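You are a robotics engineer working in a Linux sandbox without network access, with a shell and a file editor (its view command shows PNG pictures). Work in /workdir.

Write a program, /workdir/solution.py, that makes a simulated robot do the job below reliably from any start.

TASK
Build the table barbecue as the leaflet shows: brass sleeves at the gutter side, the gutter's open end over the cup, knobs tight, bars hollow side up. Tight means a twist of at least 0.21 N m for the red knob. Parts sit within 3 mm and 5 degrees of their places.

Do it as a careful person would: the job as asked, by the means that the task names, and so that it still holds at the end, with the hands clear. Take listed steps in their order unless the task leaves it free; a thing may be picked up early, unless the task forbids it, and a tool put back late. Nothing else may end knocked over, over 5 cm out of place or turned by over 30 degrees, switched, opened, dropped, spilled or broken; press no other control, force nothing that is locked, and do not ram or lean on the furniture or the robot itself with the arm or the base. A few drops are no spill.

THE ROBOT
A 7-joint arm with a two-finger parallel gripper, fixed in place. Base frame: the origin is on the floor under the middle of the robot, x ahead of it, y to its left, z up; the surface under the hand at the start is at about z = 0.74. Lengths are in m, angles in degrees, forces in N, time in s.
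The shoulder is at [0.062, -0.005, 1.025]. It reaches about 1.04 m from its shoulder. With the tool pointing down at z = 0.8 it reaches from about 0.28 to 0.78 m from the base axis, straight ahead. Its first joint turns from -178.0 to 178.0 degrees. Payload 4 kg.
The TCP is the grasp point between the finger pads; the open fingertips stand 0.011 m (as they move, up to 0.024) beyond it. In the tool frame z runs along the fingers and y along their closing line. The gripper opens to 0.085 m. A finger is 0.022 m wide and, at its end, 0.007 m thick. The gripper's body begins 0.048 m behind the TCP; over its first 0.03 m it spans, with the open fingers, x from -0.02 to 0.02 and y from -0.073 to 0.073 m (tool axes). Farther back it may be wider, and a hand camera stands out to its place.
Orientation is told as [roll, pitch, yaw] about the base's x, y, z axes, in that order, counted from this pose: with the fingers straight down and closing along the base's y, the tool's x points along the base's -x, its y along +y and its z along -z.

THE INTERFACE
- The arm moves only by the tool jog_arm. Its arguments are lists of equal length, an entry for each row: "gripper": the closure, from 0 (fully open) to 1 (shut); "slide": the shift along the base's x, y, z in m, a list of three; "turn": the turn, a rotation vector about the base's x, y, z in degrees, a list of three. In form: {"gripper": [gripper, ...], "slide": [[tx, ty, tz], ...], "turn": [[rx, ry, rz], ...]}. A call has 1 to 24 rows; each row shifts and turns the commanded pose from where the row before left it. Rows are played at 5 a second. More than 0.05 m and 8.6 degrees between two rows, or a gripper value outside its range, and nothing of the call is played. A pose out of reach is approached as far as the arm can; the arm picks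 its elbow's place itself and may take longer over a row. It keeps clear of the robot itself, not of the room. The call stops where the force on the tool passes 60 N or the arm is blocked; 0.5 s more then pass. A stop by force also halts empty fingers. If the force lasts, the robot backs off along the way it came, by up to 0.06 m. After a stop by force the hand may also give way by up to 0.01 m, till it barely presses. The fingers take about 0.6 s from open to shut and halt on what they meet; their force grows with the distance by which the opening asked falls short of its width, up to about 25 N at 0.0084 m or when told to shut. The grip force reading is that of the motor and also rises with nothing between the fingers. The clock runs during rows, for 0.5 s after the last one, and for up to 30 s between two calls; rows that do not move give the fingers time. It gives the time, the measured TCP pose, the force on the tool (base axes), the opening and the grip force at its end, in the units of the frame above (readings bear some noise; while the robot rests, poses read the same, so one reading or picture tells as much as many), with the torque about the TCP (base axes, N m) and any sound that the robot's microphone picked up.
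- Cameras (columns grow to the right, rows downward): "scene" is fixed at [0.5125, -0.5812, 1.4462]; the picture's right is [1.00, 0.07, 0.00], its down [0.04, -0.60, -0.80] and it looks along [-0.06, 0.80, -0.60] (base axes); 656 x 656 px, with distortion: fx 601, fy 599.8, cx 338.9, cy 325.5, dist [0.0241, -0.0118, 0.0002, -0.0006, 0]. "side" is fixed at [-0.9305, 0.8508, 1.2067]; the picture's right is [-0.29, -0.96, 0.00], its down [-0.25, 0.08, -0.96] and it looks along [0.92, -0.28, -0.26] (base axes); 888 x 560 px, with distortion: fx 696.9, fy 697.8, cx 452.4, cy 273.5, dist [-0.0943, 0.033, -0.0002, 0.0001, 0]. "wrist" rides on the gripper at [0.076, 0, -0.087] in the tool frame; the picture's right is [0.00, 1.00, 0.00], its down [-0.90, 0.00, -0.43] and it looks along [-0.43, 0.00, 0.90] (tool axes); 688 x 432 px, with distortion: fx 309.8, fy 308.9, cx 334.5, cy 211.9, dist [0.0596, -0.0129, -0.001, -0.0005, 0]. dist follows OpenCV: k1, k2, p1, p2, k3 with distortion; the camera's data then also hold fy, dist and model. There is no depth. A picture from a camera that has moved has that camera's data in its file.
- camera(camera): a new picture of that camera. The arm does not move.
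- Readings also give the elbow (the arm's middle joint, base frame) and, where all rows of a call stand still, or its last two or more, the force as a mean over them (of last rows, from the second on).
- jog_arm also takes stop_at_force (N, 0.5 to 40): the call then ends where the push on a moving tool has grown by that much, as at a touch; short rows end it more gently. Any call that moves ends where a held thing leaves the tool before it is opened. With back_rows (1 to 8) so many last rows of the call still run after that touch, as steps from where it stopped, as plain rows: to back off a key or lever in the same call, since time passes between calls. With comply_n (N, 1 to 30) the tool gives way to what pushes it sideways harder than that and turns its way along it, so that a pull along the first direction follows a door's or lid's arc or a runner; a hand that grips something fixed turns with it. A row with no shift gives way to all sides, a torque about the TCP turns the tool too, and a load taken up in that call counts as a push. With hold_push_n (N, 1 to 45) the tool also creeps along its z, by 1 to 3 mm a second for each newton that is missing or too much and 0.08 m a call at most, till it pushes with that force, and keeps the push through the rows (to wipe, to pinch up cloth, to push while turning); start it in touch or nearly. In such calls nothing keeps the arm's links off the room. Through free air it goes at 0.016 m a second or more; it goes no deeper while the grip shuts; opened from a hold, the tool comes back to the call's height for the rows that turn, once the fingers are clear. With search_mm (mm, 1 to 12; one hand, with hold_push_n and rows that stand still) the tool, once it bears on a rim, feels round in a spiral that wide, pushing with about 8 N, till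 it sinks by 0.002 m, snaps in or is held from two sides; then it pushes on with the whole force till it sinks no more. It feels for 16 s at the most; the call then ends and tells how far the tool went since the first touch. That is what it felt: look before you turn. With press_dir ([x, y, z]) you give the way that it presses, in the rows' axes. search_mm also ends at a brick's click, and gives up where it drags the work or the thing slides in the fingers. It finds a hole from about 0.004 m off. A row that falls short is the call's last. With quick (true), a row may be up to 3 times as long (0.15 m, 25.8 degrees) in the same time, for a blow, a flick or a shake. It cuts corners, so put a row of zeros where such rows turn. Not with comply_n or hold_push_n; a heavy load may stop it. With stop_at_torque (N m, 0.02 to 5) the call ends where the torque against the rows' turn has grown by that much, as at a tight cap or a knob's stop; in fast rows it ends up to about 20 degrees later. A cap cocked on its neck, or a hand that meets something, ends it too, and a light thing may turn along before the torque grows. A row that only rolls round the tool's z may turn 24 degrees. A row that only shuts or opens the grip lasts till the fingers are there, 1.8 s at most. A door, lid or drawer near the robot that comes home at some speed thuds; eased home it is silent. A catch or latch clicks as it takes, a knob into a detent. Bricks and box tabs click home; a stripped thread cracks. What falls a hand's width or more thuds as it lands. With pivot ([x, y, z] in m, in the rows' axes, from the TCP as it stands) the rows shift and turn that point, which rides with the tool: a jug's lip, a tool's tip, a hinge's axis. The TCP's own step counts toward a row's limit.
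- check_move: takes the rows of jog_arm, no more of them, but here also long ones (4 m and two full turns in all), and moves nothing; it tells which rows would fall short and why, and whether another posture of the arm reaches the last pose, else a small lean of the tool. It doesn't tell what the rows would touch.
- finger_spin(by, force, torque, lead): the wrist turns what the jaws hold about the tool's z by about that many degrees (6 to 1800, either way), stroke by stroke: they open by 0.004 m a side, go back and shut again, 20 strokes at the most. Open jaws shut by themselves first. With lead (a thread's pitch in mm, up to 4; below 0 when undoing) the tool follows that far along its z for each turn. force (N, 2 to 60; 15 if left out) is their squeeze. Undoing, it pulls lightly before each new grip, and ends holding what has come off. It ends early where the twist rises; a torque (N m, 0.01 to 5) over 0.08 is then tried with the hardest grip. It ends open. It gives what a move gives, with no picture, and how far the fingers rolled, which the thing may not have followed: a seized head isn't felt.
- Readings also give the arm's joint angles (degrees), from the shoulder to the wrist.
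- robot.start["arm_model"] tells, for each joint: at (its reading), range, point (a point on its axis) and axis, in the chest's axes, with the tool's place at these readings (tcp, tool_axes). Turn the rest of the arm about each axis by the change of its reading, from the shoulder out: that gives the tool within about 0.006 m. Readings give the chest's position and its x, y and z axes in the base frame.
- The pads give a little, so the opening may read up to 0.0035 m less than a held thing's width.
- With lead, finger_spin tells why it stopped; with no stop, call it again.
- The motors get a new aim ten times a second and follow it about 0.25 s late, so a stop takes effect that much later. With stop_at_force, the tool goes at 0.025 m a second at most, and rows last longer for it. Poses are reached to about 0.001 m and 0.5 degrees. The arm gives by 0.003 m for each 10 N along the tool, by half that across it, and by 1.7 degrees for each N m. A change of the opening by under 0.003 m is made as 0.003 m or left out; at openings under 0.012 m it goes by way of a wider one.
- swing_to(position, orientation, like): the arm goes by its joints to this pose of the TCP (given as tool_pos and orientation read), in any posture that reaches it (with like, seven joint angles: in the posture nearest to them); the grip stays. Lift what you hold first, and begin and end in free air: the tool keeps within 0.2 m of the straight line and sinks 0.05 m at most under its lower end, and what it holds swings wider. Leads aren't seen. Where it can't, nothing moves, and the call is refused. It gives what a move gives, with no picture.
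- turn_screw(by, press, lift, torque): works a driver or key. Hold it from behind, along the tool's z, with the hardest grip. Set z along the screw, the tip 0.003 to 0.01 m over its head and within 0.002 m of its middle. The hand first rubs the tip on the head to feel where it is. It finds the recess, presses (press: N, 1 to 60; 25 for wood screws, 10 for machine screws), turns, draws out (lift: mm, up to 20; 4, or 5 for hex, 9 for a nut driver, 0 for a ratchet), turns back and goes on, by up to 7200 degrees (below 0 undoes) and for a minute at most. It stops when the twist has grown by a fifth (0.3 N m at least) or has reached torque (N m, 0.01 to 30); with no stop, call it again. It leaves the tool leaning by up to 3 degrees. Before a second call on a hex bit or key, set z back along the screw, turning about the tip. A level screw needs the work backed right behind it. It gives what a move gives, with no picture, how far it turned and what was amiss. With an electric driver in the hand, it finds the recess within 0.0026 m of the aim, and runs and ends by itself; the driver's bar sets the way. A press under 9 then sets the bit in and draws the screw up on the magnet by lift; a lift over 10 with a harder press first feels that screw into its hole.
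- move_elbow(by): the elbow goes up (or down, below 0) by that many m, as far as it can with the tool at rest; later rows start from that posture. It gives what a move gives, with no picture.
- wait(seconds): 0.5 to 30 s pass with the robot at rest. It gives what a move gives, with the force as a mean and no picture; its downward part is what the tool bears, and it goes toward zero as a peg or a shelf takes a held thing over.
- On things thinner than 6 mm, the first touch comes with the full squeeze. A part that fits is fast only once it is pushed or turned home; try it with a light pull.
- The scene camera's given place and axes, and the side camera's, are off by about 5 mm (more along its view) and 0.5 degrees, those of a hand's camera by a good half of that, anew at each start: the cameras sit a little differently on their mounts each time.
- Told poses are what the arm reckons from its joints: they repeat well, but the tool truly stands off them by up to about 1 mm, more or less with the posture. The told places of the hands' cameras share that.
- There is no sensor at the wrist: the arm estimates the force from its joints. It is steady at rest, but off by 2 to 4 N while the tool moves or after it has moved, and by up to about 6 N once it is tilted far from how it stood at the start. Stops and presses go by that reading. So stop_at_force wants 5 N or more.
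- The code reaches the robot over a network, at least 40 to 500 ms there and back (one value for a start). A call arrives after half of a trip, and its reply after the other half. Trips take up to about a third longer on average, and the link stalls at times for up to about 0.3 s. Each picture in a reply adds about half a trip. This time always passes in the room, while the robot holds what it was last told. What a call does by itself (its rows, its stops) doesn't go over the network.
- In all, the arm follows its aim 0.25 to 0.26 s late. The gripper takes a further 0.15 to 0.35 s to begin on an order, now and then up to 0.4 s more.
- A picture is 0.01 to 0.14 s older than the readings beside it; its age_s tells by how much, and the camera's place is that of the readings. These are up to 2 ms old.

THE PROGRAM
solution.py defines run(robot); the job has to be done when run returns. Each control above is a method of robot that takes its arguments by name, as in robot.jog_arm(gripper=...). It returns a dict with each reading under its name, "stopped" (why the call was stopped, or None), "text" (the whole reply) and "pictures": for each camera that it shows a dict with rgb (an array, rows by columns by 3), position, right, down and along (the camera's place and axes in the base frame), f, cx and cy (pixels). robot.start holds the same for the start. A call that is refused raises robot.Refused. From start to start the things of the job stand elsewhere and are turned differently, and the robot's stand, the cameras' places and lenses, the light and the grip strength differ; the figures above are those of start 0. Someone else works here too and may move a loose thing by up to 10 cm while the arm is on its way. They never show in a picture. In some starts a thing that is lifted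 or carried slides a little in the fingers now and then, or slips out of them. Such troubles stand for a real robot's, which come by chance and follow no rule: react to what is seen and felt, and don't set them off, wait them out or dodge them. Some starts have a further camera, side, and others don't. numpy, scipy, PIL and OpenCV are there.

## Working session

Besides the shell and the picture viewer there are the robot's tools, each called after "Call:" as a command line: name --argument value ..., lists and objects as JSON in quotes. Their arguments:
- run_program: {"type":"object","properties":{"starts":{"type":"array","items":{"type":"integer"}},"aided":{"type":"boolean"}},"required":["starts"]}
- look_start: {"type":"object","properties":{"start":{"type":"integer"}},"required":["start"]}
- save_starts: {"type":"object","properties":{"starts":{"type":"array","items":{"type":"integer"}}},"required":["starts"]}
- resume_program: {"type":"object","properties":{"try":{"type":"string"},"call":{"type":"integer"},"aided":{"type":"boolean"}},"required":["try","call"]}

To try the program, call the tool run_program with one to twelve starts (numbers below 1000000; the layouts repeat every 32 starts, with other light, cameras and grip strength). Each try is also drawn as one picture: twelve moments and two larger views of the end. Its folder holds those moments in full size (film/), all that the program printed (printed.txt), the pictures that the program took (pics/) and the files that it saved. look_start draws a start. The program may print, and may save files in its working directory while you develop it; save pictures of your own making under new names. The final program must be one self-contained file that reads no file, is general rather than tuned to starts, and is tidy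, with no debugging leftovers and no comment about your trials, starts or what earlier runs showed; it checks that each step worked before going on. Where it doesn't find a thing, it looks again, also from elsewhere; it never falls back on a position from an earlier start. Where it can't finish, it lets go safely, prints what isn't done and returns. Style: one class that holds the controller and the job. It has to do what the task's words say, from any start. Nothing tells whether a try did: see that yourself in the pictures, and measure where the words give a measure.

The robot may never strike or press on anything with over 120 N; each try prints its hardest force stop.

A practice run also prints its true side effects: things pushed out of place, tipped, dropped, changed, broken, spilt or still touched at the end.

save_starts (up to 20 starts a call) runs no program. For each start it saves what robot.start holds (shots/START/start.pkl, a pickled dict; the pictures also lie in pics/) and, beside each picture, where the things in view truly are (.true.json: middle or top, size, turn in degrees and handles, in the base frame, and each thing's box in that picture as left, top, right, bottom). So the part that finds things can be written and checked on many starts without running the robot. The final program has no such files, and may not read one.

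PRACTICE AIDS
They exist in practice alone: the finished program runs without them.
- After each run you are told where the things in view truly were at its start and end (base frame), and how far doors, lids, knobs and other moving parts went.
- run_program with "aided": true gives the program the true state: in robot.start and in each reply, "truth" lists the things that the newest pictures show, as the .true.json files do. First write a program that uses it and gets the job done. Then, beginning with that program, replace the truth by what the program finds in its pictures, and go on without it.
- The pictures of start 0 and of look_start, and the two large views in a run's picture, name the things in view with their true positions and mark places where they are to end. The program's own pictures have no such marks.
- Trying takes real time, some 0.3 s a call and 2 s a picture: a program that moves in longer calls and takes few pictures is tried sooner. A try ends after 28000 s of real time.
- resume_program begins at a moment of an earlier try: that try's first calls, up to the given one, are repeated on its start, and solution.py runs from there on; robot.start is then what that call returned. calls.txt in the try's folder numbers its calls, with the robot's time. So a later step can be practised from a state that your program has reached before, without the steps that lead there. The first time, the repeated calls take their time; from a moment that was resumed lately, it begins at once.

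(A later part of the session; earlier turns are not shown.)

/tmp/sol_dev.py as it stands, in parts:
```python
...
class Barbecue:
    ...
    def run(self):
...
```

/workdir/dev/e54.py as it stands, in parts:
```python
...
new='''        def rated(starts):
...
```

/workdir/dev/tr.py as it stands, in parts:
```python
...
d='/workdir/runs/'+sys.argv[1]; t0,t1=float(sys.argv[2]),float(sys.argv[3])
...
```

Call:
run_program --starts '[234,235,236,237,238,239,240,241,242,243]'

```text
start 234: the program ran to its end; ended at 2120 s after 1236 calls; force stops 0; side effects: none; picture: runs/056_start234/film.png
truly, at the start (base frame, m): firebrick middle [0.576, 0.171, 0.751], turned 38.0 degrees; firebrick middle [0.622, 0.088, 0.751], turned 46.0 degrees; fat cup middle [0.817, 0.269, 0.757], turned -115.0 degrees; fat gutter middle [0.374, 0.349, 0.75], turned -47.0 degrees; notched rail middle [0.718, 0.091, 0.748], turned 45.0 degrees; short brass sleeve middle [0.217, 0.372, 0.751], turned -114.0 degrees; short brass sleeve middle [0.297, 0.293, 0.751], turned -53.0 degrees; notched rail middle [0.845, 0.052, 0.748], turned -159.0 degrees; long black sleeve middle [0.385, 0.238, 0.756], turned -17.0 degrees; long black sleeve middle [0.477, 0.205, 0.756], turned -140.0 degrees; grill bar middle [0.302, 0.534, 0.751], turned -44.0 degrees; grill bar middle [0.244, 0.541, 0.751], turned -45.0 degrees; grill bar middle [0.198, 0.569, 0.751], turned -49.0 degrees; grill bar middle [0.167, 0.611, 0.751], turned -46.0 degrees; grill bar middle [0.127, 0.683, 0.751], turned -55.0 degrees; grill bar middle [0.128, 0.781, 0.751], turned -46.0 degrees
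truly, at the end (base frame, m): firebrick middle [0.559, 0.487, 0.775], turned -45.0 degrees; firebrick middle [0.501, 0.431, 0.775], turned -45.0 degrees; fat cup middle [0.538, 0.281, 0.766], turned -71.0 degrees; fat gutter middle [0.448, 0.378, 0.8], turned -45.0 degrees; notched rail middle [0.586, 0.516, 0.83], turned -45.0 degrees; short brass sleeve middle [0.378, 0.498, 0.801], turned -53.0 degrees; short brass sleeve middle [0.569, 0.307, 0.801], turned -8.0 degrees; notched rail middle [0.472, 0.403, 0.82], turned 135.0 degrees; long black sleeve middle [0.491, 0.611, 0.806], turned 60.0 degrees; long black sleeve middle [0.682, 0.42, 0.806], turned 175.0 degrees; grill bar middle [0.601, 0.389, 0.831], turned -45.0 degrees; grill bar middle [0.572, 0.417, 0.83], turned -45.0 degrees; grill bar middle [0.544, 0.446, 0.831], turned -45.0 degrees; grill bar middle [0.515, 0.474, 0.83], turned -45.0 degrees; grill bar middle [0.487, 0.502, 0.83], turned -45.0 degrees; grill bar middle [0.458, 0.53, 0.83], turned -45.0 degrees

start 235: the program ran to its end; ended at 2241 s after 1224 calls; force stops 0; side effects: none; picture: runs/056_start235/film.png
truly, at the start (base frame, m): firebrick middle [0.575, 0.224, 0.751], turned 44.0 degrees; firebrick middle [0.638, 0.169, 0.751], turned 44.0 degrees; fat cup middle [0.717, 0.397, 0.757], turned 64.0 degrees; fat gutter middle [0.376, 0.412, 0.75], turned -52.0 degrees; notched rail middle [0.734, 0.128, 0.748], turned 54.0 degrees; short brass sleeve middle [0.178, 0.459, 0.751], turned 143.0 degrees; short brass sleeve middle [0.318, 0.383, 0.751], turned -39.0 degrees; notched rail middle [0.821, 0.064, 0.748], turned 31.0 degrees; long black sleeve middle [0.469, 0.285, 0.756], turned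 -29.0 degrees; long black sleeve middle [0.473, 0.218, 0.756], turned -173.0 degrees; grill bar middle [0.278, 0.585, 0.751], turned -46.0 degrees; grill bar middle [0.238, 0.61, 0.751], turned -43.0 degrees; grill bar middle [0.19, 0.639, 0.751], turned -45.0 degrees; grill bar middle [0.174, 0.694, 0.751], turned -43.0 degrees; grill bar middle [0.104, 0.693, 0.751], turned -46.0 degrees; grill bar middle [0.067, 0.793, 0.751], turned 140.0 degrees
truly, at the end (base frame, m): firebrick middle [0.558, 0.558, 0.775], turned 135.0 degrees; firebrick middle [0.501, 0.503, 0.775], turned 135.0 degrees; fat cup middle [0.537, 0.352, 0.766], turned 124.0 degrees; fat gutter middle [0.447, 0.45, 0.8], turned -45.0 degrees; notched rail middle [0.587, 0.586, 0.83], turned 135.0 degrees; short brass sleeve middle [0.569, 0.377, 0.801], turned 67.0 degrees; short brass sleeve middle [0.378, 0.57, 0.801], turned -69.0 degrees; notched rail middle [0.474, 0.473, 0.82], turned 135.0 degrees; long black sleeve middle [0.492, 0.682, 0.806], turned -44.0 degrees; long black sleeve middle [0.682, 0.49, 0.806], turned -113.0 degrees; grill bar middle [0.601, 0.459, 0.83], turned -45.0 degrees; grill bar middle [0.573, 0.487, 0.831], turned -45.0 degrees; grill bar middle [0.544, 0.515, 0.83], turned -45.0 degrees; grill bar middle [0.516, 0.544, 0.83], turned -45.0 degrees; grill bar middle [0.489, 0.573, 0.831], turned -45.0 degrees; grill bar middle [0.46, 0.601, 0.83], turned 135.0 degrees

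start 236: the program ran to its end; ended at 2272 s after 1175 calls; force stops 0; side effects: none; picture: runs/056_start236/film.png
truly, at the start (base frame, m): firebrick middle [0.585, 0.114, 0.751], turned 45.0 degrees; firebrick middle [0.672, 0.08, 0.751], turned 52.0 degrees; fat cup middle [0.852, 0.225, 0.757], turned -178.0 degrees; fat gutter middle [0.405, 0.247, 0.75], turned -41.0 degrees; notched rail middle [0.76, 0.0, 0.748], turned 41.0 degrees; short brass sleeve middle [0.23, 0.329, 0.751], turned -54.0 degrees; short brass sleeve middle [0.285, 0.291, 0.751], turned -86.0 degrees; notched rail middle [0.807, -0.089, 0.748], turned 52.0 degrees; long black sleeve middle [0.363, 0.153, 0.756], turned 172.0 degrees; long black sleeve middle [0.461, 0.055, 0.756], turned -125.0 degrees; grill bar middle [0.261, 0.423, 0.751], turned -44.0 degrees; grill bar middle [0.227, 0.451, 0.751], turned -45.0 degrees; grill bar middle [0.211, 0.517, 0.751], turned -46.0 degrees; grill bar middle [0.185, 0.568, 0.751], turned -45.0 degrees; grill bar middle [0.122, 0.568, 0.751], turned -44.0 degrees; grill bar middle [0.102, 0.642, 0.751], turned -32.0 degrees
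truly, at the end (base frame, m): firebrick middle [0.559, 0.417, 0.775], turned -45.0 degrees; firebrick middle [0.501, 0.36, 0.775], turned -45.0 degrees; fat cup middle [0.539, 0.21, 0.766], turned -134.0 degrees; fat gutter middle [0.449, 0.306, 0.8], turned -45.0 degrees; notched rail middle [0.587, 0.446, 0.83], turned -45.0 degrees; short brass sleeve middle [0.569, 0.236, 0.801], turned 172.0 degrees; short brass sleeve middle [0.378, 0.428, 0.801], turned -7.0 degrees; notched rail middle [0.474, 0.332, 0.82], turned -45.0 degrees; long black sleeve middle [0.492, 0.541, 0.806], turned 112.0 degrees; long black sleeve middle [0.682, 0.349, 0.806], turned -49.0 degrees; grill bar middle [0.601, 0.318, 0.83], turned -45.0 degrees; grill bar middle [0.572, 0.346, 0.83], turned -45.0 degrees; grill bar middle [0.545, 0.375, 0.831], turned -45.0 degrees; grill bar middle [0.516, 0.403, 0.83], turned -45.0 degrees; grill bar middle [0.488, 0.431, 0.83], turned -45.0 degrees; grill bar middle [0.46, 0.46, 0.83], turned -45.0 degrees

start 237: the program ran to its end; ended at 2177 s after 1218 calls; force stops 0; side effects: none; picture: runs/056_start237/film.png
truly, at the start (base frame, m): firebrick middle [0.612, 0.131, 0.751], turned 44.0 degrees; firebrick middle [0.667, 0.057, 0.751], turned 50.0 degrees; fat cup middle [0.878, 0.391, 0.757], turned 39.0 degrees; fat gutter middle [0.405, 0.329, 0.75], turned -48.0 degrees; notched rail middle [0.776, 0.076, 0.748], turned 44.0 degrees; short brass sleeve middle [0.274, 0.363, 0.751], turned 138.0 degrees; short brass sleeve middle [0.379, 0.259, 0.751], turned 91.0 degrees; notched rail middle [0.842, 0.0, 0.748], turned 35.0 degrees; long black sleeve middle [0.534, 0.141, 0.756], turned -82.0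 degrees; long black sleeve middle [0.484, 0.093, 0.756], turned -165.0 degrees; grill bar middle [0.299, 0.462, 0.751], turned -44.0 degrees; grill bar middle [0.305, 0.536, 0.751], turned -49.0 degrees; grill bar middle [0.238, 0.548, 0.751], turned -47.0 degrees; grill bar middle [0.193, 0.568, 0.751], turned -46.0 degrees; grill bar middle [0.159, 0.648, 0.751], turned -39.0 degrees; grill bar middle [0.112, 0.753, 0.751], turned -49.0 degrees
truly, at the end (base frame, m): firebrick middle [0.595, 0.452, 0.775], turned -45.0 degrees; firebrick middle [0.537, 0.395, 0.775], turned -45.0 degrees; fat cup middle [0.573, 0.246, 0.766], turned 69.0 degrees; fat gutter middle [0.483, 0.342, 0.8], turned -45.0 degrees; notched rail middle [0.622, 0.48, 0.83], turned -45.0 degrees; short brass sleeve middle [0.413, 0.461, 0.801], turned -161.0 degrees; short brass sleeve middle [0.604, 0.271, 0.801], turned 144.0 degrees; notched rail middle [0.508, 0.366, 0.82], turned -45.0 degrees; long black sleeve middle [0.525, 0.576, 0.806], turned -97.0 degrees; long black sleeve middle [0.716, 0.385, 0.806], turned 165.0 degrees; grill bar middle [0.636, 0.352, 0.83], turned -45.0 degrees; grill bar middle [0.608, 0.381, 0.831], turned -45.0 degrees; grill bar middle [0.58, 0.41, 0.831], turned -45.0 degrees; grill bar middle [0.551, 0.438, 0.831], turned -45.0 degrees; grill bar middle [0.523, 0.466, 0.831], turned -45.0 degrees; grill bar middle [0.495, 0.495, 0.831], turned -45.0 degrees

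start 238: the program ran to its end; ended at 1875 s after 1085 calls; force stops 0; side effects: none; picture: runs/056_start238/film.png
truly, at the start (base frame, m): firebrick middle [0.542, 0.061, 0.751], turned 41.0 degrees; firebrick middle [0.612, 0.004, 0.751], turned 43.0 degrees; fat cup middle [0.789, 0.155, 0.757], turned 76.0 degrees; fat gutter middle [0.326, 0.238, 0.75], turned -41.0 degrees; notched rail middle [0.678, -0.027, 0.748], turned 47.0 degrees; short brass sleeve middle [0.227, 0.267, 0.751], turned -52.0 degrees; short brass sleeve middle [0.255, 0.189, 0.751], turned -34.0 degrees; notched rail middle [0.754, -0.095, 0.748], turned 50.0 degrees; long black sleeve middle [0.428, 0.126, 0.756], turned 48.0 degrees; long black sleeve middle [0.429, 0.049, 0.756], turned 104.0 degrees; grill bar middle [0.221, 0.386, 0.751], turned -45.0 degrees; grill bar middle [0.202, 0.433, 0.751], turned -47.0 degrees; grill bar middle [0.187, 0.5, 0.751], turned -46.0 degrees; grill bar middle [0.123, 0.5, 0.751], turned -46.0 degrees; grill bar middle [0.087, 0.532, 0.751], turned -44.0 degrees; grill bar middle [0.044, 0.597, 0.751], turned -60.0 degrees
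truly, at the end (base frame, m): firebrick middle [0.524, 0.382, 0.775], turned -45.0 degrees; firebrick middle [0.466, 0.325, 0.775], turned -45.0 degrees; fat cup middle [0.503, 0.175, 0.766], turned 121.0 degrees; fat gutter middle [0.413, 0.273, 0.8], turned -45.0 degrees; notched rail middle [0.552, 0.41, 0.83], turned -45.0 degrees; short brass sleeve middle [0.343, 0.393, 0.801], turned -143.0 degrees; short brass sleeve middle [0.534, 0.202, 0.801], turned 56.0 degrees; notched rail middle [0.437, 0.297, 0.82], turned -45.0 degrees; long black sleeve middle [0.457, 0.506, 0.806], turned 138.0 degrees; long black sleeve middle [0.648, 0.315, 0.806], turned 50.0 degrees; grill bar middle [0.566, 0.283, 0.831], turned -45.0 degrees; grill bar middle [0.538, 0.312, 0.831], turned -45.0 degrees; grill bar middle [0.509, 0.339, 0.83], turned -45.0 degrees; grill bar middle [0.481, 0.368, 0.83], turned -45.0 degrees; grill bar middle [0.452, 0.396, 0.83], turned -45.0 degrees; grill bar middle [0.424, 0.425, 0.83], turned -45.0 degrees

start 239: the program ran to its end; ended at 2178 s after 1252 calls; force stops 0; side effects: none; picture: runs/056_start239/film.png
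truly, at the start (base frame, m): firebrick middle [0.551, 0.204, 0.751], turned 41.0 degrees; firebrick middle [0.627, 0.135, 0.751], turned 55.0 degrees; fat cup middle [0.718, 0.341, 0.757], turned 77.0 degrees; fat gutter middle [0.372, 0.34, 0.75], turned -48.0 degrees; notched rail middle [0.848, 0.099, 0.748], turned -149.0 degrees; short brass sleeve middle [0.246, 0.476, 0.751], turned 154.0 degrees; short brass sleeve middle [0.253, 0.353, 0.751], turned -50.0 degrees; notched rail middle [0.746, 0.11, 0.748], turned 46.0 degrees; long black sleeve middle [0.374, 0.183, 0.756], turned -23.0 degrees; long black sleeve middle [0.421, 0.2, 0.756], turned -16.0 degrees; grill bar middle [0.226, 0.529, 0.751], turned -41.0 degrees; grill bar middle [0.207, 0.585, 0.751], turned -45.0 degrees; grill bar middle [0.14, 0.592, 0.751], turned -44.0 degrees; grill bar middle [0.122, 0.639, 0.751], turned -46.0 degrees; grill bar middle [0.125, 0.713, 0.751], turned -47.0 degrees; grill bar middle [0.081, 0.769, 0.751], turned 141.0 degrees
truly, at the end (base frame, m): firebrick middle [0.523, 0.524, 0.775], turned 135.0 degrees; firebrick middle [0.466, 0.466, 0.775], turned 135.0 degrees; fat cup middle [0.503, 0.316, 0.766], turned 107.0 degrees; fat gutter middle [0.412, 0.413, 0.8], turned -45.0 degrees; notched rail middle [0.438, 0.437, 0.82], turned -45.0 degrees; short brass sleeve middle [0.534, 0.342, 0.801], turned 97.0 degrees; short brass sleeve middle [0.342, 0.533, 0.801], turned -110.0 degrees; notched rail middle [0.551, 0.552, 0.83], turned 135.0 degrees; long black sleeve middle [0.646, 0.456, 0.806], turned -83.0 degrees; long black sleeve middle [0.455, 0.646, 0.806], turned 56.0 degrees; grill bar middle [0.566, 0.425, 0.831], turned -45.0 degrees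; grill bar middle [0.537, 0.452, 0.83], turned -45.0 degrees; grill bar middle [0.509, 0.481, 0.831], turned -45.0 degrees; grill bar middle [0.48, 0.509, 0.83], turned -45.0 degrees; grill bar middle [0.451, 0.536, 0.83], turned -45.0 degrees; grill bar middle [0.423, 0.565, 0.83], turned 135.0 degrees

start 240: the program ran to its end; ended at 2058 s after 1207 calls; force stops 0; side effects: none; picture: runs/056_start240/film.png
truly, at the start (base frame, m): firebrick middle [0.598, 0.241, 0.751], turned 45.0 degrees; firebrick middle [0.645, 0.17, 0.751], turned 44.0 degrees; fat cup middle [0.762, 0.328, 0.757], turned 72.0 degrees; fat gutter middle [0.406, 0.394, 0.75], turned -43.0 degrees; notched rail middle [0.753, 0.16, 0.748], turned 54.0 degrees; short brass sleeve middle [0.295, 0.502, 0.751], turned -90.0 degrees; short brass sleeve middle [0.245, 0.474, 0.751], turned -66.0 degrees; notched rail middle [0.842, 0.138, 0.748], turned -135.0 degrees; long black sleeve middle [0.395, 0.337, 0.756], turned -49.0 degrees; long black sleeve middle [0.472, 0.241, 0.756], turned -60.0 degrees; grill bar middle [0.276, 0.587, 0.751], turned -43.0 degrees; grill bar middle [0.232, 0.611, 0.751], turned -44.0 degrees; grill bar middle [0.193, 0.639, 0.751], turned -44.0 degrees; grill bar middle [0.148, 0.663, 0.751], turned -46.0 degrees; grill bar middle [0.107, 0.692, 0.751], turned -43.0 degrees; grill bar middle [0.07, 0.757, 0.751], turned -40.0 degrees
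truly, at the end (base frame, m): firebrick middle [0.559, 0.558, 0.775], turned 135.0 degrees; firebrick middle [0.502, 0.502, 0.775], turned 135.0 degrees; fat cup middle [0.538, 0.352, 0.766], turned 88.0 degrees; fat gutter middle [0.449, 0.448, 0.8], turned -46.0 degrees; notched rail middle [0.587, 0.585, 0.83], turned 135.0 degrees; short brass sleeve middle [0.378, 0.569, 0.801], turned -91.0 degrees; short brass sleeve middle [0.569, 0.378, 0.801], turned -111.0 degrees; notched rail middle [0.473, 0.473, 0.82], turned -45.0 degrees; long black sleeve middle [0.492, 0.683, 0.806], turned -15.0 degrees; long black sleeve middle [0.682, 0.49, 0.806], turned -90.0 degrees; grill bar middle [0.601, 0.459, 0.83], turned -45.0 degrees; grill bar middle [0.573, 0.487, 0.831], turned -45.0 degrees; grill bar middle [0.545, 0.516, 0.831], turned -45.0 degrees; grill bar middle [0.517, 0.544, 0.831], turned -45.0 degrees; grill bar middle [0.489, 0.573, 0.831], turned -45.0 degrees; grill bar middle [0.461, 0.601, 0.831], turned -45.0 degrees

start 241: the program ran to its end; ended at 2007 s after 1244 calls; force stops 0; side effects: none; picture: runs/056_start241/film.png
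truly, at the start (base frame, m): firebrick middle [0.654, 0.11, 0.751], turned 51.0 degrees; firebrick middle [0.701, 0.028, 0.751], turned 48.0 degrees; fat cup middle [0.818, 0.149, 0.757], turned 147.0 degrees; fat gutter middle [0.436, 0.28, 0.75], turned -40.0 degrees; notched rail middle [0.788, 0.016, 0.748], turned 43.0 degrees; short brass sleeve middle [0.297, 0.324, 0.751], turned -35.0 degrees; short brass sleeve middle [0.376, 0.234, 0.751], turned -12.0 degrees; notched rail middle [0.864, -0.06, 0.748], turned 72.0 degrees; long black sleeve middle [0.586, 0.154, 0.756], turned -66.0 degrees; long black sleeve middle [0.539, 0.108, 0.756], turned -60.0 degrees; grill bar middle [0.323, 0.414, 0.751], turned -43.0 degrees; grill bar middle [0.293, 0.462, 0.751], turned -43.0 degrees; grill bar middle [0.264, 0.497, 0.751], turned -44.0 degrees; grill bar middle [0.228, 0.532, 0.751], turned -46.0 degrees; grill bar middle [0.175, 0.565, 0.751], turned -45.0 degrees; grill bar middle [0.125, 0.655, 0.751], turned -57.0 degrees
truly, at the end (base frame, m): firebrick middle [0.629, 0.417, 0.775], turned -45.0 degrees; firebrick middle [0.573, 0.359, 0.775], turned -45.0 degrees; fat cup middle [0.61, 0.21, 0.766], turned 177.0 degrees; fat gutter middle [0.519, 0.308, 0.8], turned -45.0 degrees; notched rail middle [0.657, 0.445, 0.83], turned -45.0 degrees; short brass sleeve middle [0.449, 0.427, 0.801], turned -96.0 degrees; short brass sleeve middle [0.64, 0.236, 0.801], turned 36.0 degrees; notched rail middle [0.545, 0.333, 0.82], turned -45.0 degrees; long black sleeve middle [0.561, 0.541, 0.806], turned -67.0 degrees; long black sleeve middle [0.753, 0.35, 0.806], turned 5.0 degrees; grill bar middle [0.672, 0.319, 0.831], turned -45.0 degrees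; grill bar middle [0.643, 0.347, 0.83], turned -45.0 degrees; grill bar middle [0.615, 0.375, 0.83], turned -45.0 degrees; grill bar middle [0.587, 0.403, 0.83], turned -45.0 degrees; grill bar middle [0.558, 0.431, 0.83], turned -45.0 degrees; grill bar middle [0.531, 0.46, 0.831], turned -45.0 degrees

start 242: the program ran to its end; ended at 2305 s after 1134 calls; force stops 0; side effects: none; picture: runs/056_start242/film.png
truly, at the start (base frame, m): firebrick middle [0.585, 0.17, 0.751], turned 42.0 degrees; firebrick middle [0.631, 0.084, 0.751], turned 48.0 degrees; fat cup middle [0.817, 0.259, 0.757], turned 33.0 degrees; fat gutter middle [0.4, 0.323, 0.75], turned -50.0 degrees; notched rail middle [0.771, 0.091, 0.748], turned -128.0 degrees; short brass sleeve middle [0.224, 0.393, 0.751], turned -146.0 degrees; short brass sleeve middle [0.372, 0.275, 0.751], turned -131.0 degrees; notched rail middle [0.82, 0.009, 0.748], turned -149.0 degrees; long black sleeve middle [0.389, 0.228, 0.756], turned -42.0 degrees; long black sleeve middle [0.478, 0.091, 0.756], turned -110.0 degrees; grill bar middle [0.252, 0.5, 0.751], turned 135.0 degrees; grill bar middle [0.216, 0.527, 0.751], turned -45.0 degrees; grill bar middle [0.197, 0.57, 0.751], turned -43.0 degrees; grill bar middle [0.178, 0.628, 0.751], turned -46.0 degrees; grill bar middle [0.116, 0.645, 0.751], turned -38.0 degrees; grill bar middle [0.061, 0.726, 0.751], turned 114.0 degrees
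truly, at the end (base frame, m): firebrick middle [0.559, 0.488, 0.775], turned -45.0 degrees; firebrick middle [0.502, 0.431, 0.775], turned -45.0 degrees; fat cup middle [0.538, 0.281, 0.766], turned 77.0 degrees; fat gutter middle [0.448, 0.378, 0.8], turned -45.0 degrees; notched rail middle [0.587, 0.516, 0.83], turned 135.0 degrees; short brass sleeve middle [0.378, 0.498, 0.801], turned -99.0 degrees; short brass sleeve middle [0.569, 0.307, 0.801], turned -85.0 degrees; notched rail middle [0.472, 0.403, 0.82], turned 135.0 degrees; long black sleeve middle [0.491, 0.611, 0.806], turned -88.0 degrees; long black sleeve middle [0.682, 0.42, 0.806], turned -37.0 degrees; grill bar middle [0.6, 0.388, 0.83], turned 135.0 degrees; grill bar middle [0.573, 0.418, 0.831], turned -45.0 degrees; grill bar middle [0.544, 0.445, 0.83], turned -45.0 degrees; grill bar middle [0.517, 0.474, 0.831], turned -45.0 degrees; grill bar middle [0.488, 0.502, 0.83], turned -45.0 degrees; grill bar middle [0.459, 0.53, 0.83], turned 135.0 degrees

start 243: the program ran to its end; ended at 2596 s after 1285 calls; force stops 0; side effects: none; picture: runs/056_start243/film.png
truly, at the start (base frame, m): firebrick middle [0.491, 0.223, 0.751], turned 41.0 degrees; firebrick middle [0.562, 0.169, 0.751], turned 47.0 degrees; fat cup middle [0.681, 0.264, 0.757], turned -41.0 degrees; fat gutter middle [0.34, 0.387, 0.75], turned -47.0 degrees; notched rail middle [0.679, 0.172, 0.748], turned 45.0 degrees; short brass sleeve middle [0.147, 0.43, 0.751], turned -46.0 degrees; short brass sleeve middle [0.266, 0.387, 0.751], turned 14.0 degrees; notched rail middle [0.709, 0.055, 0.748], turned -154.0 degrees; long black sleeve middle [0.298, 0.296, 0.756], turned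 -63.0 degrees; long black sleeve middle [0.374, 0.272, 0.756], turned -52.0 degrees; grill bar middle [0.183, 0.555, 0.751], turned -44.0 degrees; grill bar middle [0.198, 0.63, 0.751], turned -45.0 degrees; grill bar middle [0.123, 0.643, 0.751], turned -46.0 degrees; grill bar middle [0.086, 0.665, 0.751], turned -46.0 degrees; grill bar middle [0.051, 0.7, 0.751], turned -47.0 degrees; grill bar middle [-0.02, 0.783, 0.751], turned -25.0 degrees
truly, at the end (base frame, m): firebrick middle [0.488, 0.56, 0.775], turned 135.0 degrees; firebrick middle [0.431, 0.503, 0.775], turned 135.0 degrees; fat cup middle [0.468, 0.352, 0.766], turned -11.0 degrees; fat gutter middle [0.377, 0.45, 0.8], turned -45.0 degrees; notched rail middle [0.516, 0.587, 0.83], turned 135.0 degrees; short brass sleeve middle [0.499, 0.378, 0.801], turned -130.0 degrees; short brass sleeve middle [0.307, 0.57, 0.801], turned -31.0 degrees; notched rail middle [0.403, 0.473, 0.82], turned -45.0 degrees; long black sleeve middle [0.42, 0.683, 0.806], turned -107.0 degrees; long black sleeve middle [0.612, 0.491, 0.806], turned 8.0 degrees; grill bar middle [0.53, 0.459, 0.83], turned -45.0 degrees; grill bar middle [0.502, 0.487, 0.83], turned -45.0 degrees; grill bar middle [0.474, 0.516, 0.83], turned -45.0 degrees; grill bar middle [0.446, 0.544, 0.831], turned -45.0 degrees; grill bar middle [0.417, 0.572, 0.83], turned -45.0 degrees; grill bar middle [0.391, 0.602, 0.831], turned -45.0 degrees
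```

```bash
cd /workdir; cmp solution.py runs/056_start243/solution.py && echo same; cat dev/tr.py; cat > dev/q35.py <<'E'
import numpy as np
# per start: bricks(2) cup gutter rails(high,low) brass(2) black(2) bars(6), mm
D={234:"559 487 501 431 538 281 448 378 586 516 472 403 378 498 569 307 491 611 682 420 601 389 572 417 544 446 515 474 487 502 458 530",
235:"558 558 501 503 537 352 447 450 587 586 474 473 378 570 569 377 492 682 682 490 601 459 573 487 544 515 516 544 489 573 460 601",
236:"559 417 501 360 539 210 449 306 587 446 474 332 378 428 569 236 492 541 682 349 601 318 572 346 545 375 516 403 488 431 460 460",
237:"595 452 537 395 573 246 483 342 622 480 508 366 413 461 604 271 525 576 716 385 636 352 608 381 580 410 551 438 523 466 495 495",
238:"524 382 466 325 503 175 413 273 552 410 437 297 343 393 534 202 457 506 648 315 566 283 538 312 509 339 481 368 452 396 424 425",
239:"523 524 466 466 503 316 412 413 551 552 438 437 342 533 534 342 455 646 646 456 566 425 537 452 509 481 480 509 451 536 423 565",
240:"559 558 502 502 538 352 449 448 587 585 473 473 378 569 569 378 492 683 682 490 601 459 573 487 545 516 517 544 489 573 461 601",
241:"629 417 573 359 610 210 519 308 657 445 545 333 449 427 640 236 561 541 753 350 672 319 643 347 615 375 587 403 558 431 531 460",
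242:"559 488 502 431 538 281 448 378 587 516 472 403 378 498 569 307 491 611 682 420 600 388 573 418 544 445 517 474 488 502 459 530",
243:"488 560 431 503 468 352 377 450 516 587 403 473 307 570 499 378 420 683 612 491 530 459 502 487 474 516 446 544 417 572 391 602"}
W=np.array([(0,40.4),(0,-40.4),(131.6,-120),(0,-116),(0,80),(0,-80),(-135,-80),(135,-80),(-135,80),(135,80)]+[(x,0) for x in range(100,-101,-40)])@[1,1j]
for s,t in D.items():
    P=np.array(t.split(),float).reshape(-1,2)@[1,1j]; c=P[6:10].mean(); r=((P[6:10]-c)*W[6:10].conj()).sum(); r/=abs(r)
    e=np.abs((P-c)/r-W); print(s,'worst %.1f mm (part %d)'%(e.max(),e.argmax()))
E
python dev/q35.py; python - <<'E'
from PIL import Image
M=Image.new('RGB',(2000,800))
for k,s in enumerate(range(234,244)):
    im=Image.open('runs/056_start%d/film.png'%s); import glob
    f=sorted(glob.glob('runs/056_start%d/film/*'%s))
    if k==0: print(f)
E
```

```text
same
import sys,os,json,numpy as np
d='/workdir/runs/'+sys.argv[1]; t0,t1=float(sys.argv[2]),float(sys.argv[3])
calls=[l.split() for l in open(d+'/calls.txt')]
pics=sorted([f for f in os.listdir(d+'/pics') if f.endswith('json') and not f.startswith('000')],key=lambda f:int(f.split('_')[0]))
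k=0; run=[]
c_,s_=0.90255,0.43058
M=np.eye(4); M[:3,:3]=np.array([[0,1,0],[-c_,0,-s_],[-s_,0,c_]]).T; M[:3,3]=[0.0756,0.0005,-0.0865]
for c in calls:
    t=float(c[1])
    if c[3]=='camera':
        f=pics[k]; k+=1
        if t0<=t<=t1:
            p=json.load(open(d+'/pics/'+f)); T=np.eye(4); T[:3,:3]=np.array([p['right'],p['down'],p['along']]).T; T[:3,3]=p['position']; T=T@np.linalg.inv(M)
            print(c[0],t,f[:-5],'tcp',T[:3,3].round(3),'z',T[:3,2].round(2),'x',T[:3,0].round(2),'after',len(run),set(run)-{'jog_arm'} or '')
        run=[]
    else: run.append(c[3])
234 worst 1.5 mm (part 5)
235 worst 2.0 mm (part 3)
236 worst 1.3 mm (part 3)
237 worst 2.0 mm (part 0)
238 worst 1.9 mm (part 5)
239 worst 1.5 mm (part 10)
240 worst 1.4 mm (part 4)
241 worst 1.7 mm (part 3)
242 worst 1.5 mm (part 5)
243 worst 2.3 mm (part 15)
['runs/056_start234/film/00_0s.png', 'runs/056_start234/film/01_68s.png', 'runs/056_start234/film/02_123s.png', 'runs/056_start234/film/03_194s.png', 'runs/056_start234/film/04_310s.png', 'runs/056_start234/film/05_477s.png', 'runs/056_start234/film/06_768s.png', 'runs/056_start234/film/07_954s.png', 'runs/056_start234/film/08_1179s.png', 'runs/056_start234/film/09_1457s.png', 'runs/056_start234/film/10_1800s.png', 'runs/056_start234/film/11_2120s.png']
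```

```bash
cd /workdir; cat > dev/q36.py <<'E'
import subprocess,re,glob,numpy as np
from PIL import Image
C={234:(530,459),235:(530,530),236:(530,389),237:(565,423),238:(495,354),239:(494,494),240:(530,530),241:(601,389),242:(530,459),243:(460,530)}
M=Image.new('RGB',(1920,1206))
for n,(s,c) in enumerate(C.items()):
    out=subprocess.run(['python','dev/tr.py','056_start%d'%s,'0','9999'],capture_output=True,text=True).stdout
    ev=[];last=None;over=[]
    for l in out.splitlines():
        m=re.match(r'(\d+) ([\d.]+) (\S+) tcp \[([^\]]*)\]',l)
        if not m or 'wrist' not in m[3]: continue
        p=np.array(m[4].split(),float)*1000; q=((p[0]-c[0])+1j*(p[1]-c[1]))*np.exp(1j*np.pi/4)
        inside=abs(q.real)<155 and -135<q.imag<100
        if abs(q)<45 and p[2]>960: over.append(m[3])
        if p[2]<815 and not inside:
            if last is None or abs(q-last)>15: ev.append((round(float(m[2])),round(q.real),round(q.imag)))
            last=q
        elif p[2]>930 or inside: last=None
    print(s,len(ev),' '.join('%d:(%d,%d)'%e for e in ev))
    M.paste(Image.open('runs/056_start%d/pics/%s.png'%(s,over[-1])).convert('RGB').resize((480,302)),(n%4*480,n//4*302))
M.crop((0,0,1920,906)).save('/tmp/b.png')
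E
python dev/q36.py
```

```text
234 21 68:(235,-174) 110:(327,-202) 150:(334,66) 187:(-28,-187) 225:(-162,-284) 264:(-49,-283) 303:(52,-260) 350:(144,-221) 388:(392,-132) 435:(508,-70) 478:(-6,-240) 833:(306,-32) 860:(308,-32) 1181:(-98,-273) 1468:(139,-265) 1782:(-213,-114) 1870:(-260,-151) 1913:(-313,-163) 1953:(-365,-157) 2008:(-445,-134) 2052:(-513,-66)
235 20 73:(247,-184) 116:(332,-182) 159:(223,37) 199:(-19,-193) 250:(-45,-257) 292:(-197,-300) 339:(133,-219) 390:(176,-262) 438:(429,-141) 487:(534,-128) 534:(-107,-261) 933:(216,-49) 1306:(2,-276) 1601:(71,-259) 1924:(-218,-144) 1972:(-264,-154) 2019:(-319,-169) 2067:(-368,-142) 2115:(-417,-191) 2178:(-514,-148)Traceback (most recent call last):
  File "/workdir/dev/q36.py", line 19, in <module>
    M.paste(Image.open('runs/056_start%d/pics/%s.png'%(s,over[-1])).convert('RGB').resize((480,302)),(n%4*480,n//4*302))
                                                         ~~~~^^^^
IndexError: list index out of range
```

View /tmp/b.png

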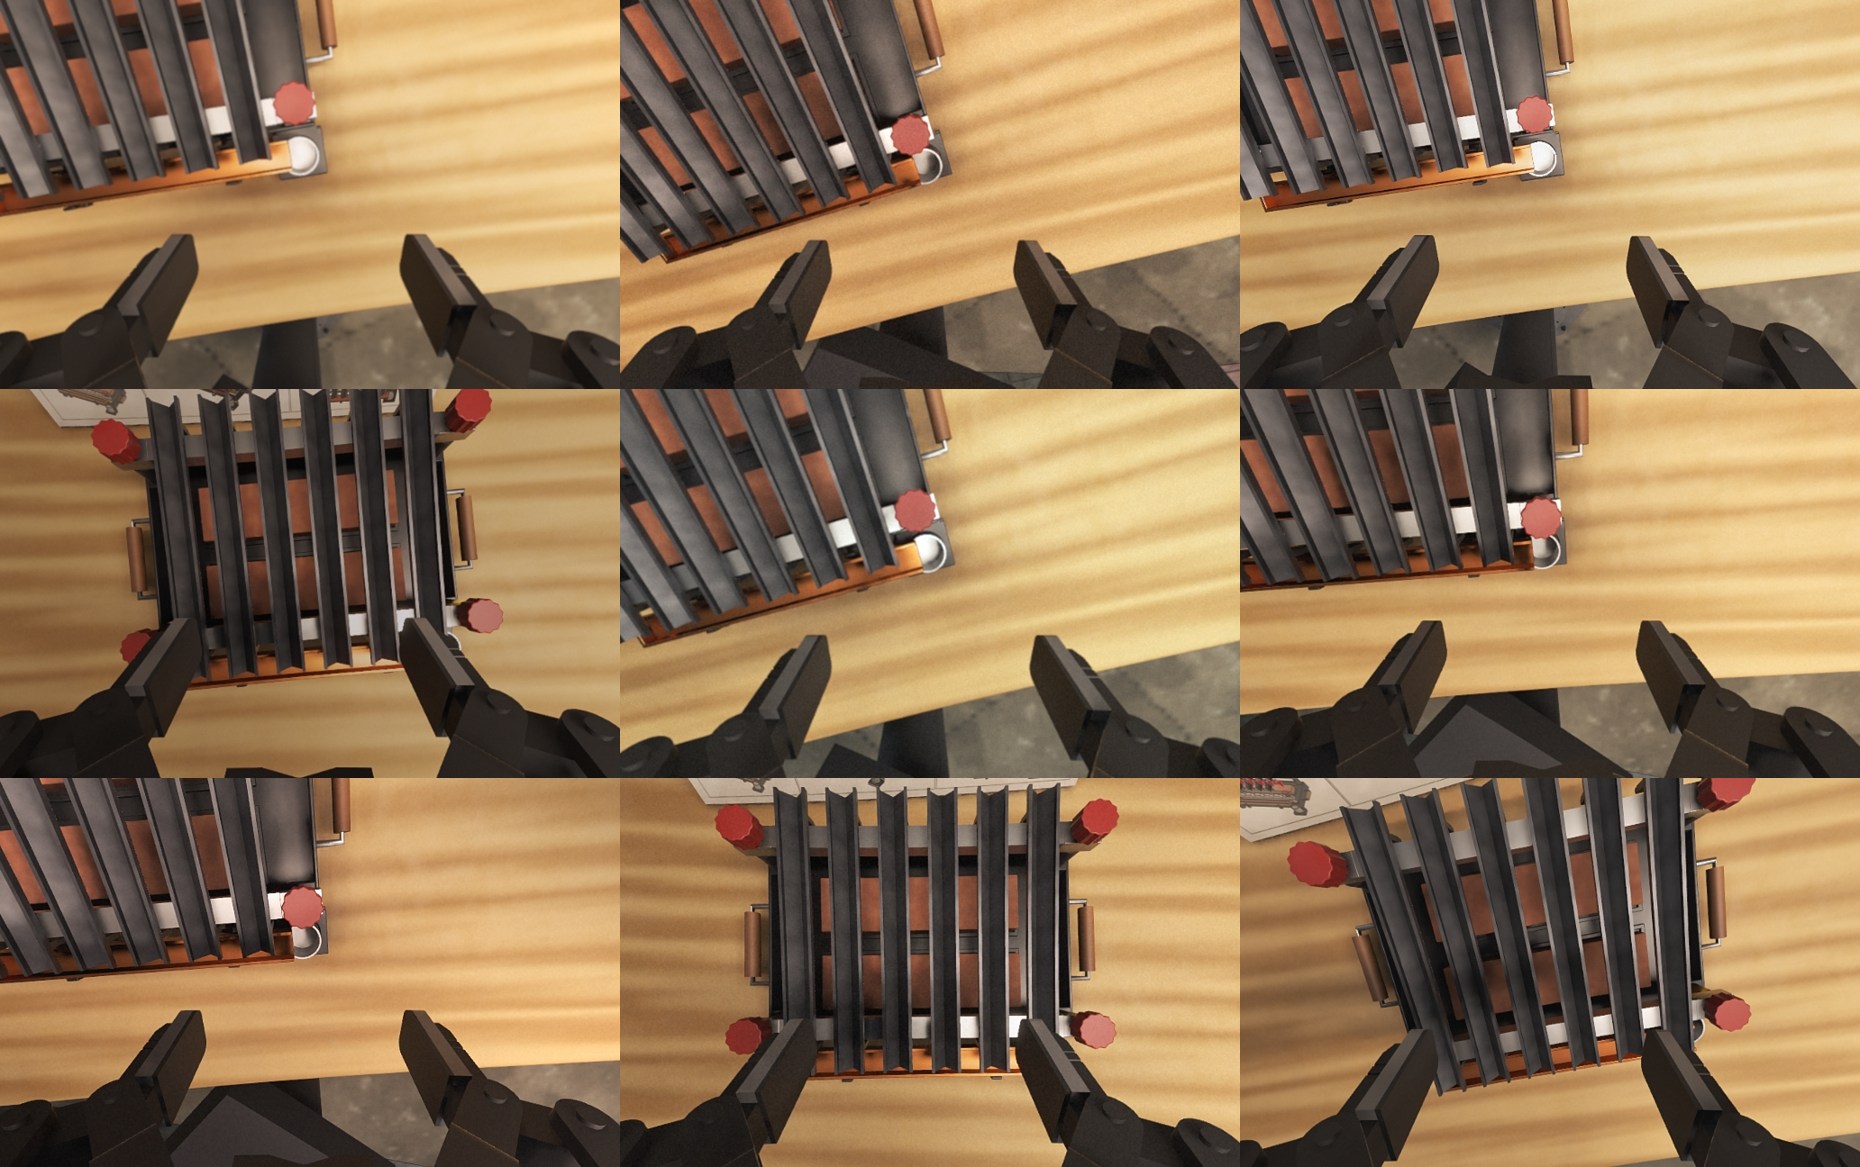

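```bash
cd /workdir; cat dev/q36.py; ls runs | grep '^056'; ls runs/056_start235 runs/056_start235/film; md5sum solution.py; wc -l solution.py
```

```text
import subprocess,re,glob,numpy as np
from PIL import Image
C={234:(530,459),235:(530,530),236:(530,389),237:(565,423),238:(495,354),239:(494,494),240:(530,530),241:(601,389),242:(530,459),243:(460,530)}
M=Image.new('RGB',(1920,1206))
for n,(s,c) in enumerate(C.items()):
    out=subprocess.run(['python','dev/tr.py','056_start%d'%s,'0','9999'],capture_output=True,text=True).stdout
    ev=[];last=None;over=[]
    for l in out.splitlines():
        m=re.match(r'(\d+) ([\d.]+) (\S+) tcp \[([^\]]*)\]',l)
        if not m or 'wrist' not in m[3]: continue
        p=np.array(m[4].split(),float)*1000; q=((p[0]-c[0])+1j*(p[1]-c[1]))*np.exp(1j*np.pi/4)
        inside=abs(q.real)<155 and -135<q.imag<100
        if abs(q)<45 and p[2]>960: over.append(m[3])
        if p[2]<815 and not inside:
            if last is None or abs(q-last)>15: ev.append((round(float(m[2])),round(q.real),round(q.imag)))
            last=q
        elif p[2]>930 or inside: last=None
    print(s,len(ev),' '.join('%d:(%d,%d)'%e for e in ev))
    M.paste(Image.open('runs/056_start%d/pics/%s.png'%(s,over[-1])).convert('RGB').resize((480,302)),(n%4*480,n//4*302))
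M.crop((0,0,1920,906)).save('/tmp/b.png')
056_start234
056_start235
056_start236
056_start237
056_start238
056_start239
056_start240
056_start241
056_start242
056_start243
runs/056_start235:
calls.txt
film
film.png
pics
printed.txt
solution.py

runs/056_start235/film:
00_0s.png
01_67s.png
02_118s.png
03_219s.png
04_342s.png
05_522s.png
06_763s.png
07_939s.png
08_1154s.png
09_1500s.png
10_1852s.png
11_2241s.png
808c6c4c73228ba56fbfd63526b39ca7  solution.py
2017 solution.py
```

```bash
cd /workdir; for s in 234 235 236 237 238 239 240 241 242 243; do cmp solution.py runs/056_start$s/solution.py && echo -n "same "; done; echo
cat > dev/q37.py <<'E'
import subprocess,re,glob,numpy as np
from PIL import Image, ImageDraw
C={234:(530,459),235:(530,530),236:(530,389),237:(565,423),238:(495,354),239:(494,494),240:(530,530),241:(601,389),242:(530,459),243:(460,530)}
M=Image.new('RGB',(1920,1206))
for n,(s,c) in enumerate(C.items()):
    out=subprocess.run(['python','dev/tr.py','056_start%d'%s,'0','9999'],capture_output=True,text=True).stdout
    ev=[];last=None;over=[]
    for l in out.splitlines():
        m=re.match(r'(\d+) ([\d.]+) (\S+) tcp \[([^\]]*)\]',l)
        if not m or 'wrist' not in m[3]: continue
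        p=np.array(m[4].split(),float)*1000; q=((p[0]-c[0])+1j*(p[1]-c[1]))*np.exp(1j*np.pi/4)
        inside=abs(q.real)<155 and -135<q.imag<100
        over.append((m[3],float(m[2]),abs(q),p[2]))
        if p[2]<815 and not inside:
            if last is None or abs(q-last)>15: ev.append((round(float(m[2])),round(q.real),round(q.imag)))
            last=q
        elif p[2]>930 or inside: last=None
    print(s,len(ev),' '.join('%d:(%d,%d)'%e for e in ev))
    print('   ',[(o[0],round(o[1]),round(o[2]),round(o[3])) for o in over[-5:]])
    im=Image.open('runs/056_start%d/pics/%s.png'%(s,over[-1][0])).convert('RGB').resize((480,302))
    ImageDraw.Draw(im).text((4,4),str(s),fill=(255,255,0))
    M.paste(im,(n%4*480,n//4*302))
M.crop((0,0,1920,906)).save('/tmp/b56.png')
E
python dev/q37.py; for s in 234 235 236 237 238 239 240 241 242 243; do echo "== $s"; cat runs/056_start$s/printed.txt | head -20; done; python -c "
from PIL import Image; print(Image.open('runs/056_start235/film/11_2241s.png').size, Image.open('runs/056_start235/film.png').size)"
```

```text
same same same same same same same same same same 
234 21 68:(235,-174) 110:(327,-202) 150:(334,66) 187:(-28,-187) 225:(-162,-284) 264:(-49,-283) 303:(52,-260) 350:(144,-221) 388:(392,-132) 435:(508,-70) 478:(-6,-240) 833:(306,-32) 860:(308,-32) 1181:(-98,-273) 1468:(139,-265) 1782:(-213,-114) 1870:(-260,-151) 1913:(-313,-163) 1953:(-365,-157) 2008:(-445,-134) 2052:(-513,-66)
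    [('1294_wrist', 2099, 25, 962), ('1297_wrist', 2103, 58, 959), ('1299_wrist', 2107, 23, 959), ('1301_wrist', 2117, 193, 940), ('1302_wrist', 2117, 193, 940)]
235 20 73:(247,-184) 116:(332,-182) 159:(223,37) 199:(-19,-193) 250:(-45,-257) 292:(-197,-300) 339:(133,-219) 390:(176,-262) 438:(429,-141) 487:(534,-128) 534:(-107,-261) 933:(216,-49) 1306:(2,-276) 1601:(71,-259) 1924:(-218,-144) 1972:(-264,-154) 2019:(-319,-169) 2067:(-368,-142) 2115:(-417,-191) 2178:(-514,-148)
    [('1284_wrist', 2219, 25, 960), ('1286_wrist', 2223, 67, 960), ('1288_wrist', 2227, 26, 960), ('1290_wrist', 2239, 201, 940), ('1291_wrist', 2239, 201, 940)]
236 21 86:(232,-161) 139:(318,-123) 183:(338,107) 228:(6,-188) 325:(-107,-243) 370:(-168,-254) 412:(49,-286) 466:(185,-284) 514:(437,-115) 560:(533,-148) 609:(-154,-211) 941:(235,11) 1288:(-2,-261) 1613:(95,-272) 1931:(-214,-169) 1981:(-257,-172) 2028:(-317,-141) 2072:(-373,-124) 2120:(-416,-168) 2171:(-383,-136) 2212:(-482,-129)
    [('1225_wrist', 2236, 101, 871), ('1235_wrist', 2251, 101, 952), ('1237_wrist', 2255, 18, 960), ('1239_wrist', 2260, 45, 960), ('1241_wrist', 2264, 18, 960)]
237 20 73:(240,-179) 122:(332,-190) 162:(239,191) 209:(-41,-181) 249:(-165,-249) 285:(-18,-247) 327:(179,-224) 374:(177,-296) 416:(393,-100) 462:(494,-112) 516:(-68,-245) 884:(255,14) 1243:(48,-255) 1559:(124,-259) 1901:(-216,-165) 1946:(-262,-110) 1989:(-320,-150) 2033:(-365,-167) 2076:(-444,-134) 2123:(-554,-93)
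    [('1269_wrist', 2144, 101, 873), ('1279_wrist', 2156, 101, 953), ('1281_wrist', 2161, 22, 960), ('1283_wrist', 2165, 55, 960), ('1285_wrist', 2169, 22, 960)]
238 20 69:(239,-180) 115:(331,-168) 163:(347,66) 198:(-33,-201) 250:(-127,-251) 289:(-57,-286) 325:(112,-208) 371:(168,-263) 408:(399,-143) 452:(500,-136) 493:(208,99) 785:(91,-283) 1070:(37,-276) 1350:(-122,-303) 1623:(-217,-177) 1666:(-262,-155) 1709:(-322,-120) 1748:(-368,-166) 1787:(-416,-166) 1827:(-493,-152)
    [('1132_wrist', 1845, 101, 872), ('1142_wrist', 1856, 101, 952), ('1144_wrist', 1860, 13, 962), ('1146_wrist', 1863, 34, 961), ('1148_wrist', 1867, 16, 960)]
239 21 84:(246,-167) 119:(349,-165) 152:(266,48) 187:(28,-197) 216:(-68,-273) 303:(-160,-190) 345:(161,-263) 375:(101,-207) 419:(139,-305) 462:(450,-96) 517:(528,-36) 564:(-129,-279) 915:(216,28) 1266:(33,-257) 1566:(89,-260) 1905:(-215,-171) 1946:(-268,-145) 1982:(-322,-188) 2024:(-364,-166) 2064:(-416,-112) 2105:(-486,-104)
    [('1308_wrist', 2158, 100, 959), ('1310_wrist', 2162, 110, 960), ('1312_wrist', 2165, 101, 959), ('1314_wrist', 2175, 195, 941), ('1315_wrist', 2175, 195, 941)]
240 21 67:(252,-158) 106:(335,-178) 145:(305,19) 181:(2,-185) 215:(-146,-189) 252:(-159,-244) 293:(37,-236) 336:(165,-250) 378:(419,-105) 424:(369,-96) 465:(497,-63) 511:(-25,-247) 865:(245,-11) 1217:(-107,-264) 1489:(101,-245) 1762:(-220,-144) 1804:(-267,-159) 1846:(-315,-166) 1888:(-365,-181) 1927:(-413,-191) 1980:(-485,-170)
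    [('1265_wrist', 2038, 111, 940), ('1266_wrist', 2039, 111, 940), ('1268_wrist', 2043, 98, 959), ('1270_wrist', 2046, 113, 959), ('1272_wrist', 2050, 102, 959)]
241 24 75:(238,-165) 119:(327,-190) 153:(322,-19) 186:(-34,-197) 216:(-167,-262) 253:(-50,-271) 287:(156,-182) 330:(-70,-172) 342:(126,-199) 403:(126,-202) 443:(151,-245) 484:(395,-138) 533:(499,-137) 545:(247,-269) 606:(-106,-255) 924:(219,20) 1207:(10,-269) 1493:(66,-262) 1750:(-214,-180) 1802:(-270,-171) 1842:(-315,-167) 1881:(-365,-168) 1920:(-426,-183) 1960:(-525,-156)
    [('1291_wrist', 1979, 100, 874), ('1301_wrist', 1989, 99, 954), ('1303_wrist', 1992, 26, 961), ('1305_wrist', 1996, 59, 962), ('1307_wrist', 2000, 26, 962)]
242 20 86:(243,-167) 140:(337,-196) 200:(344,59) 245:(11,-188) 295:(-170,-262) 343:(17,-242) 392:(66,-265) 445:(223,-296) 494:(431,-92) 545:(523,-118) 599:(-108,-250) 983:(248,-1) 1359:(-27,-255) 1698:(178,-238) 1999:(-225,-170) 2052:(-271,-179) 2100:(-314,-161) 2148:(-369,-133) 2193:(-423,-165) 2242:(-523,-148)
    [('1184_wrist', 2268, 100, 871), ('1194_wrist', 2282, 99, 953), ('1196_wrist', 2287, 21, 961), ('1198_wrist', 2292, 56, 962), ('1200_wrist', 2296, 21, 959)]
243 20 78:(238,-198) 141:(328,-188) 194:(344,-33) 240:(22,-187) 275:(-34,-240) 324:(-150,-294) 376:(55,-283) 429:(119,-245) 481:(408,-101) 546:(511,-162) 615:(-103,-291) 1031:(229,21) 1399:(-3,-297) 1729:(132,-302) 2065:(-214,-185) 2115:(-256,-122) 2164:(-317,-165) 2213:(-360,-175) 2265:(-409,-175) 2317:(-516,-167)
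    [('1346_wrist', 2570, 26, 960), ('1348_wrist', 2575, 60, 960), ('1351_wrist', 2580, 25, 960), ('1353_wrist', 2592, 196, 940), ('1354_wrist', 2593, 196, 940)]
== 234
== 235
== 236
== 237
== 238
== 239
== 240
== 241
== 242
== 243
(640, 400) (1280, 1000)
```

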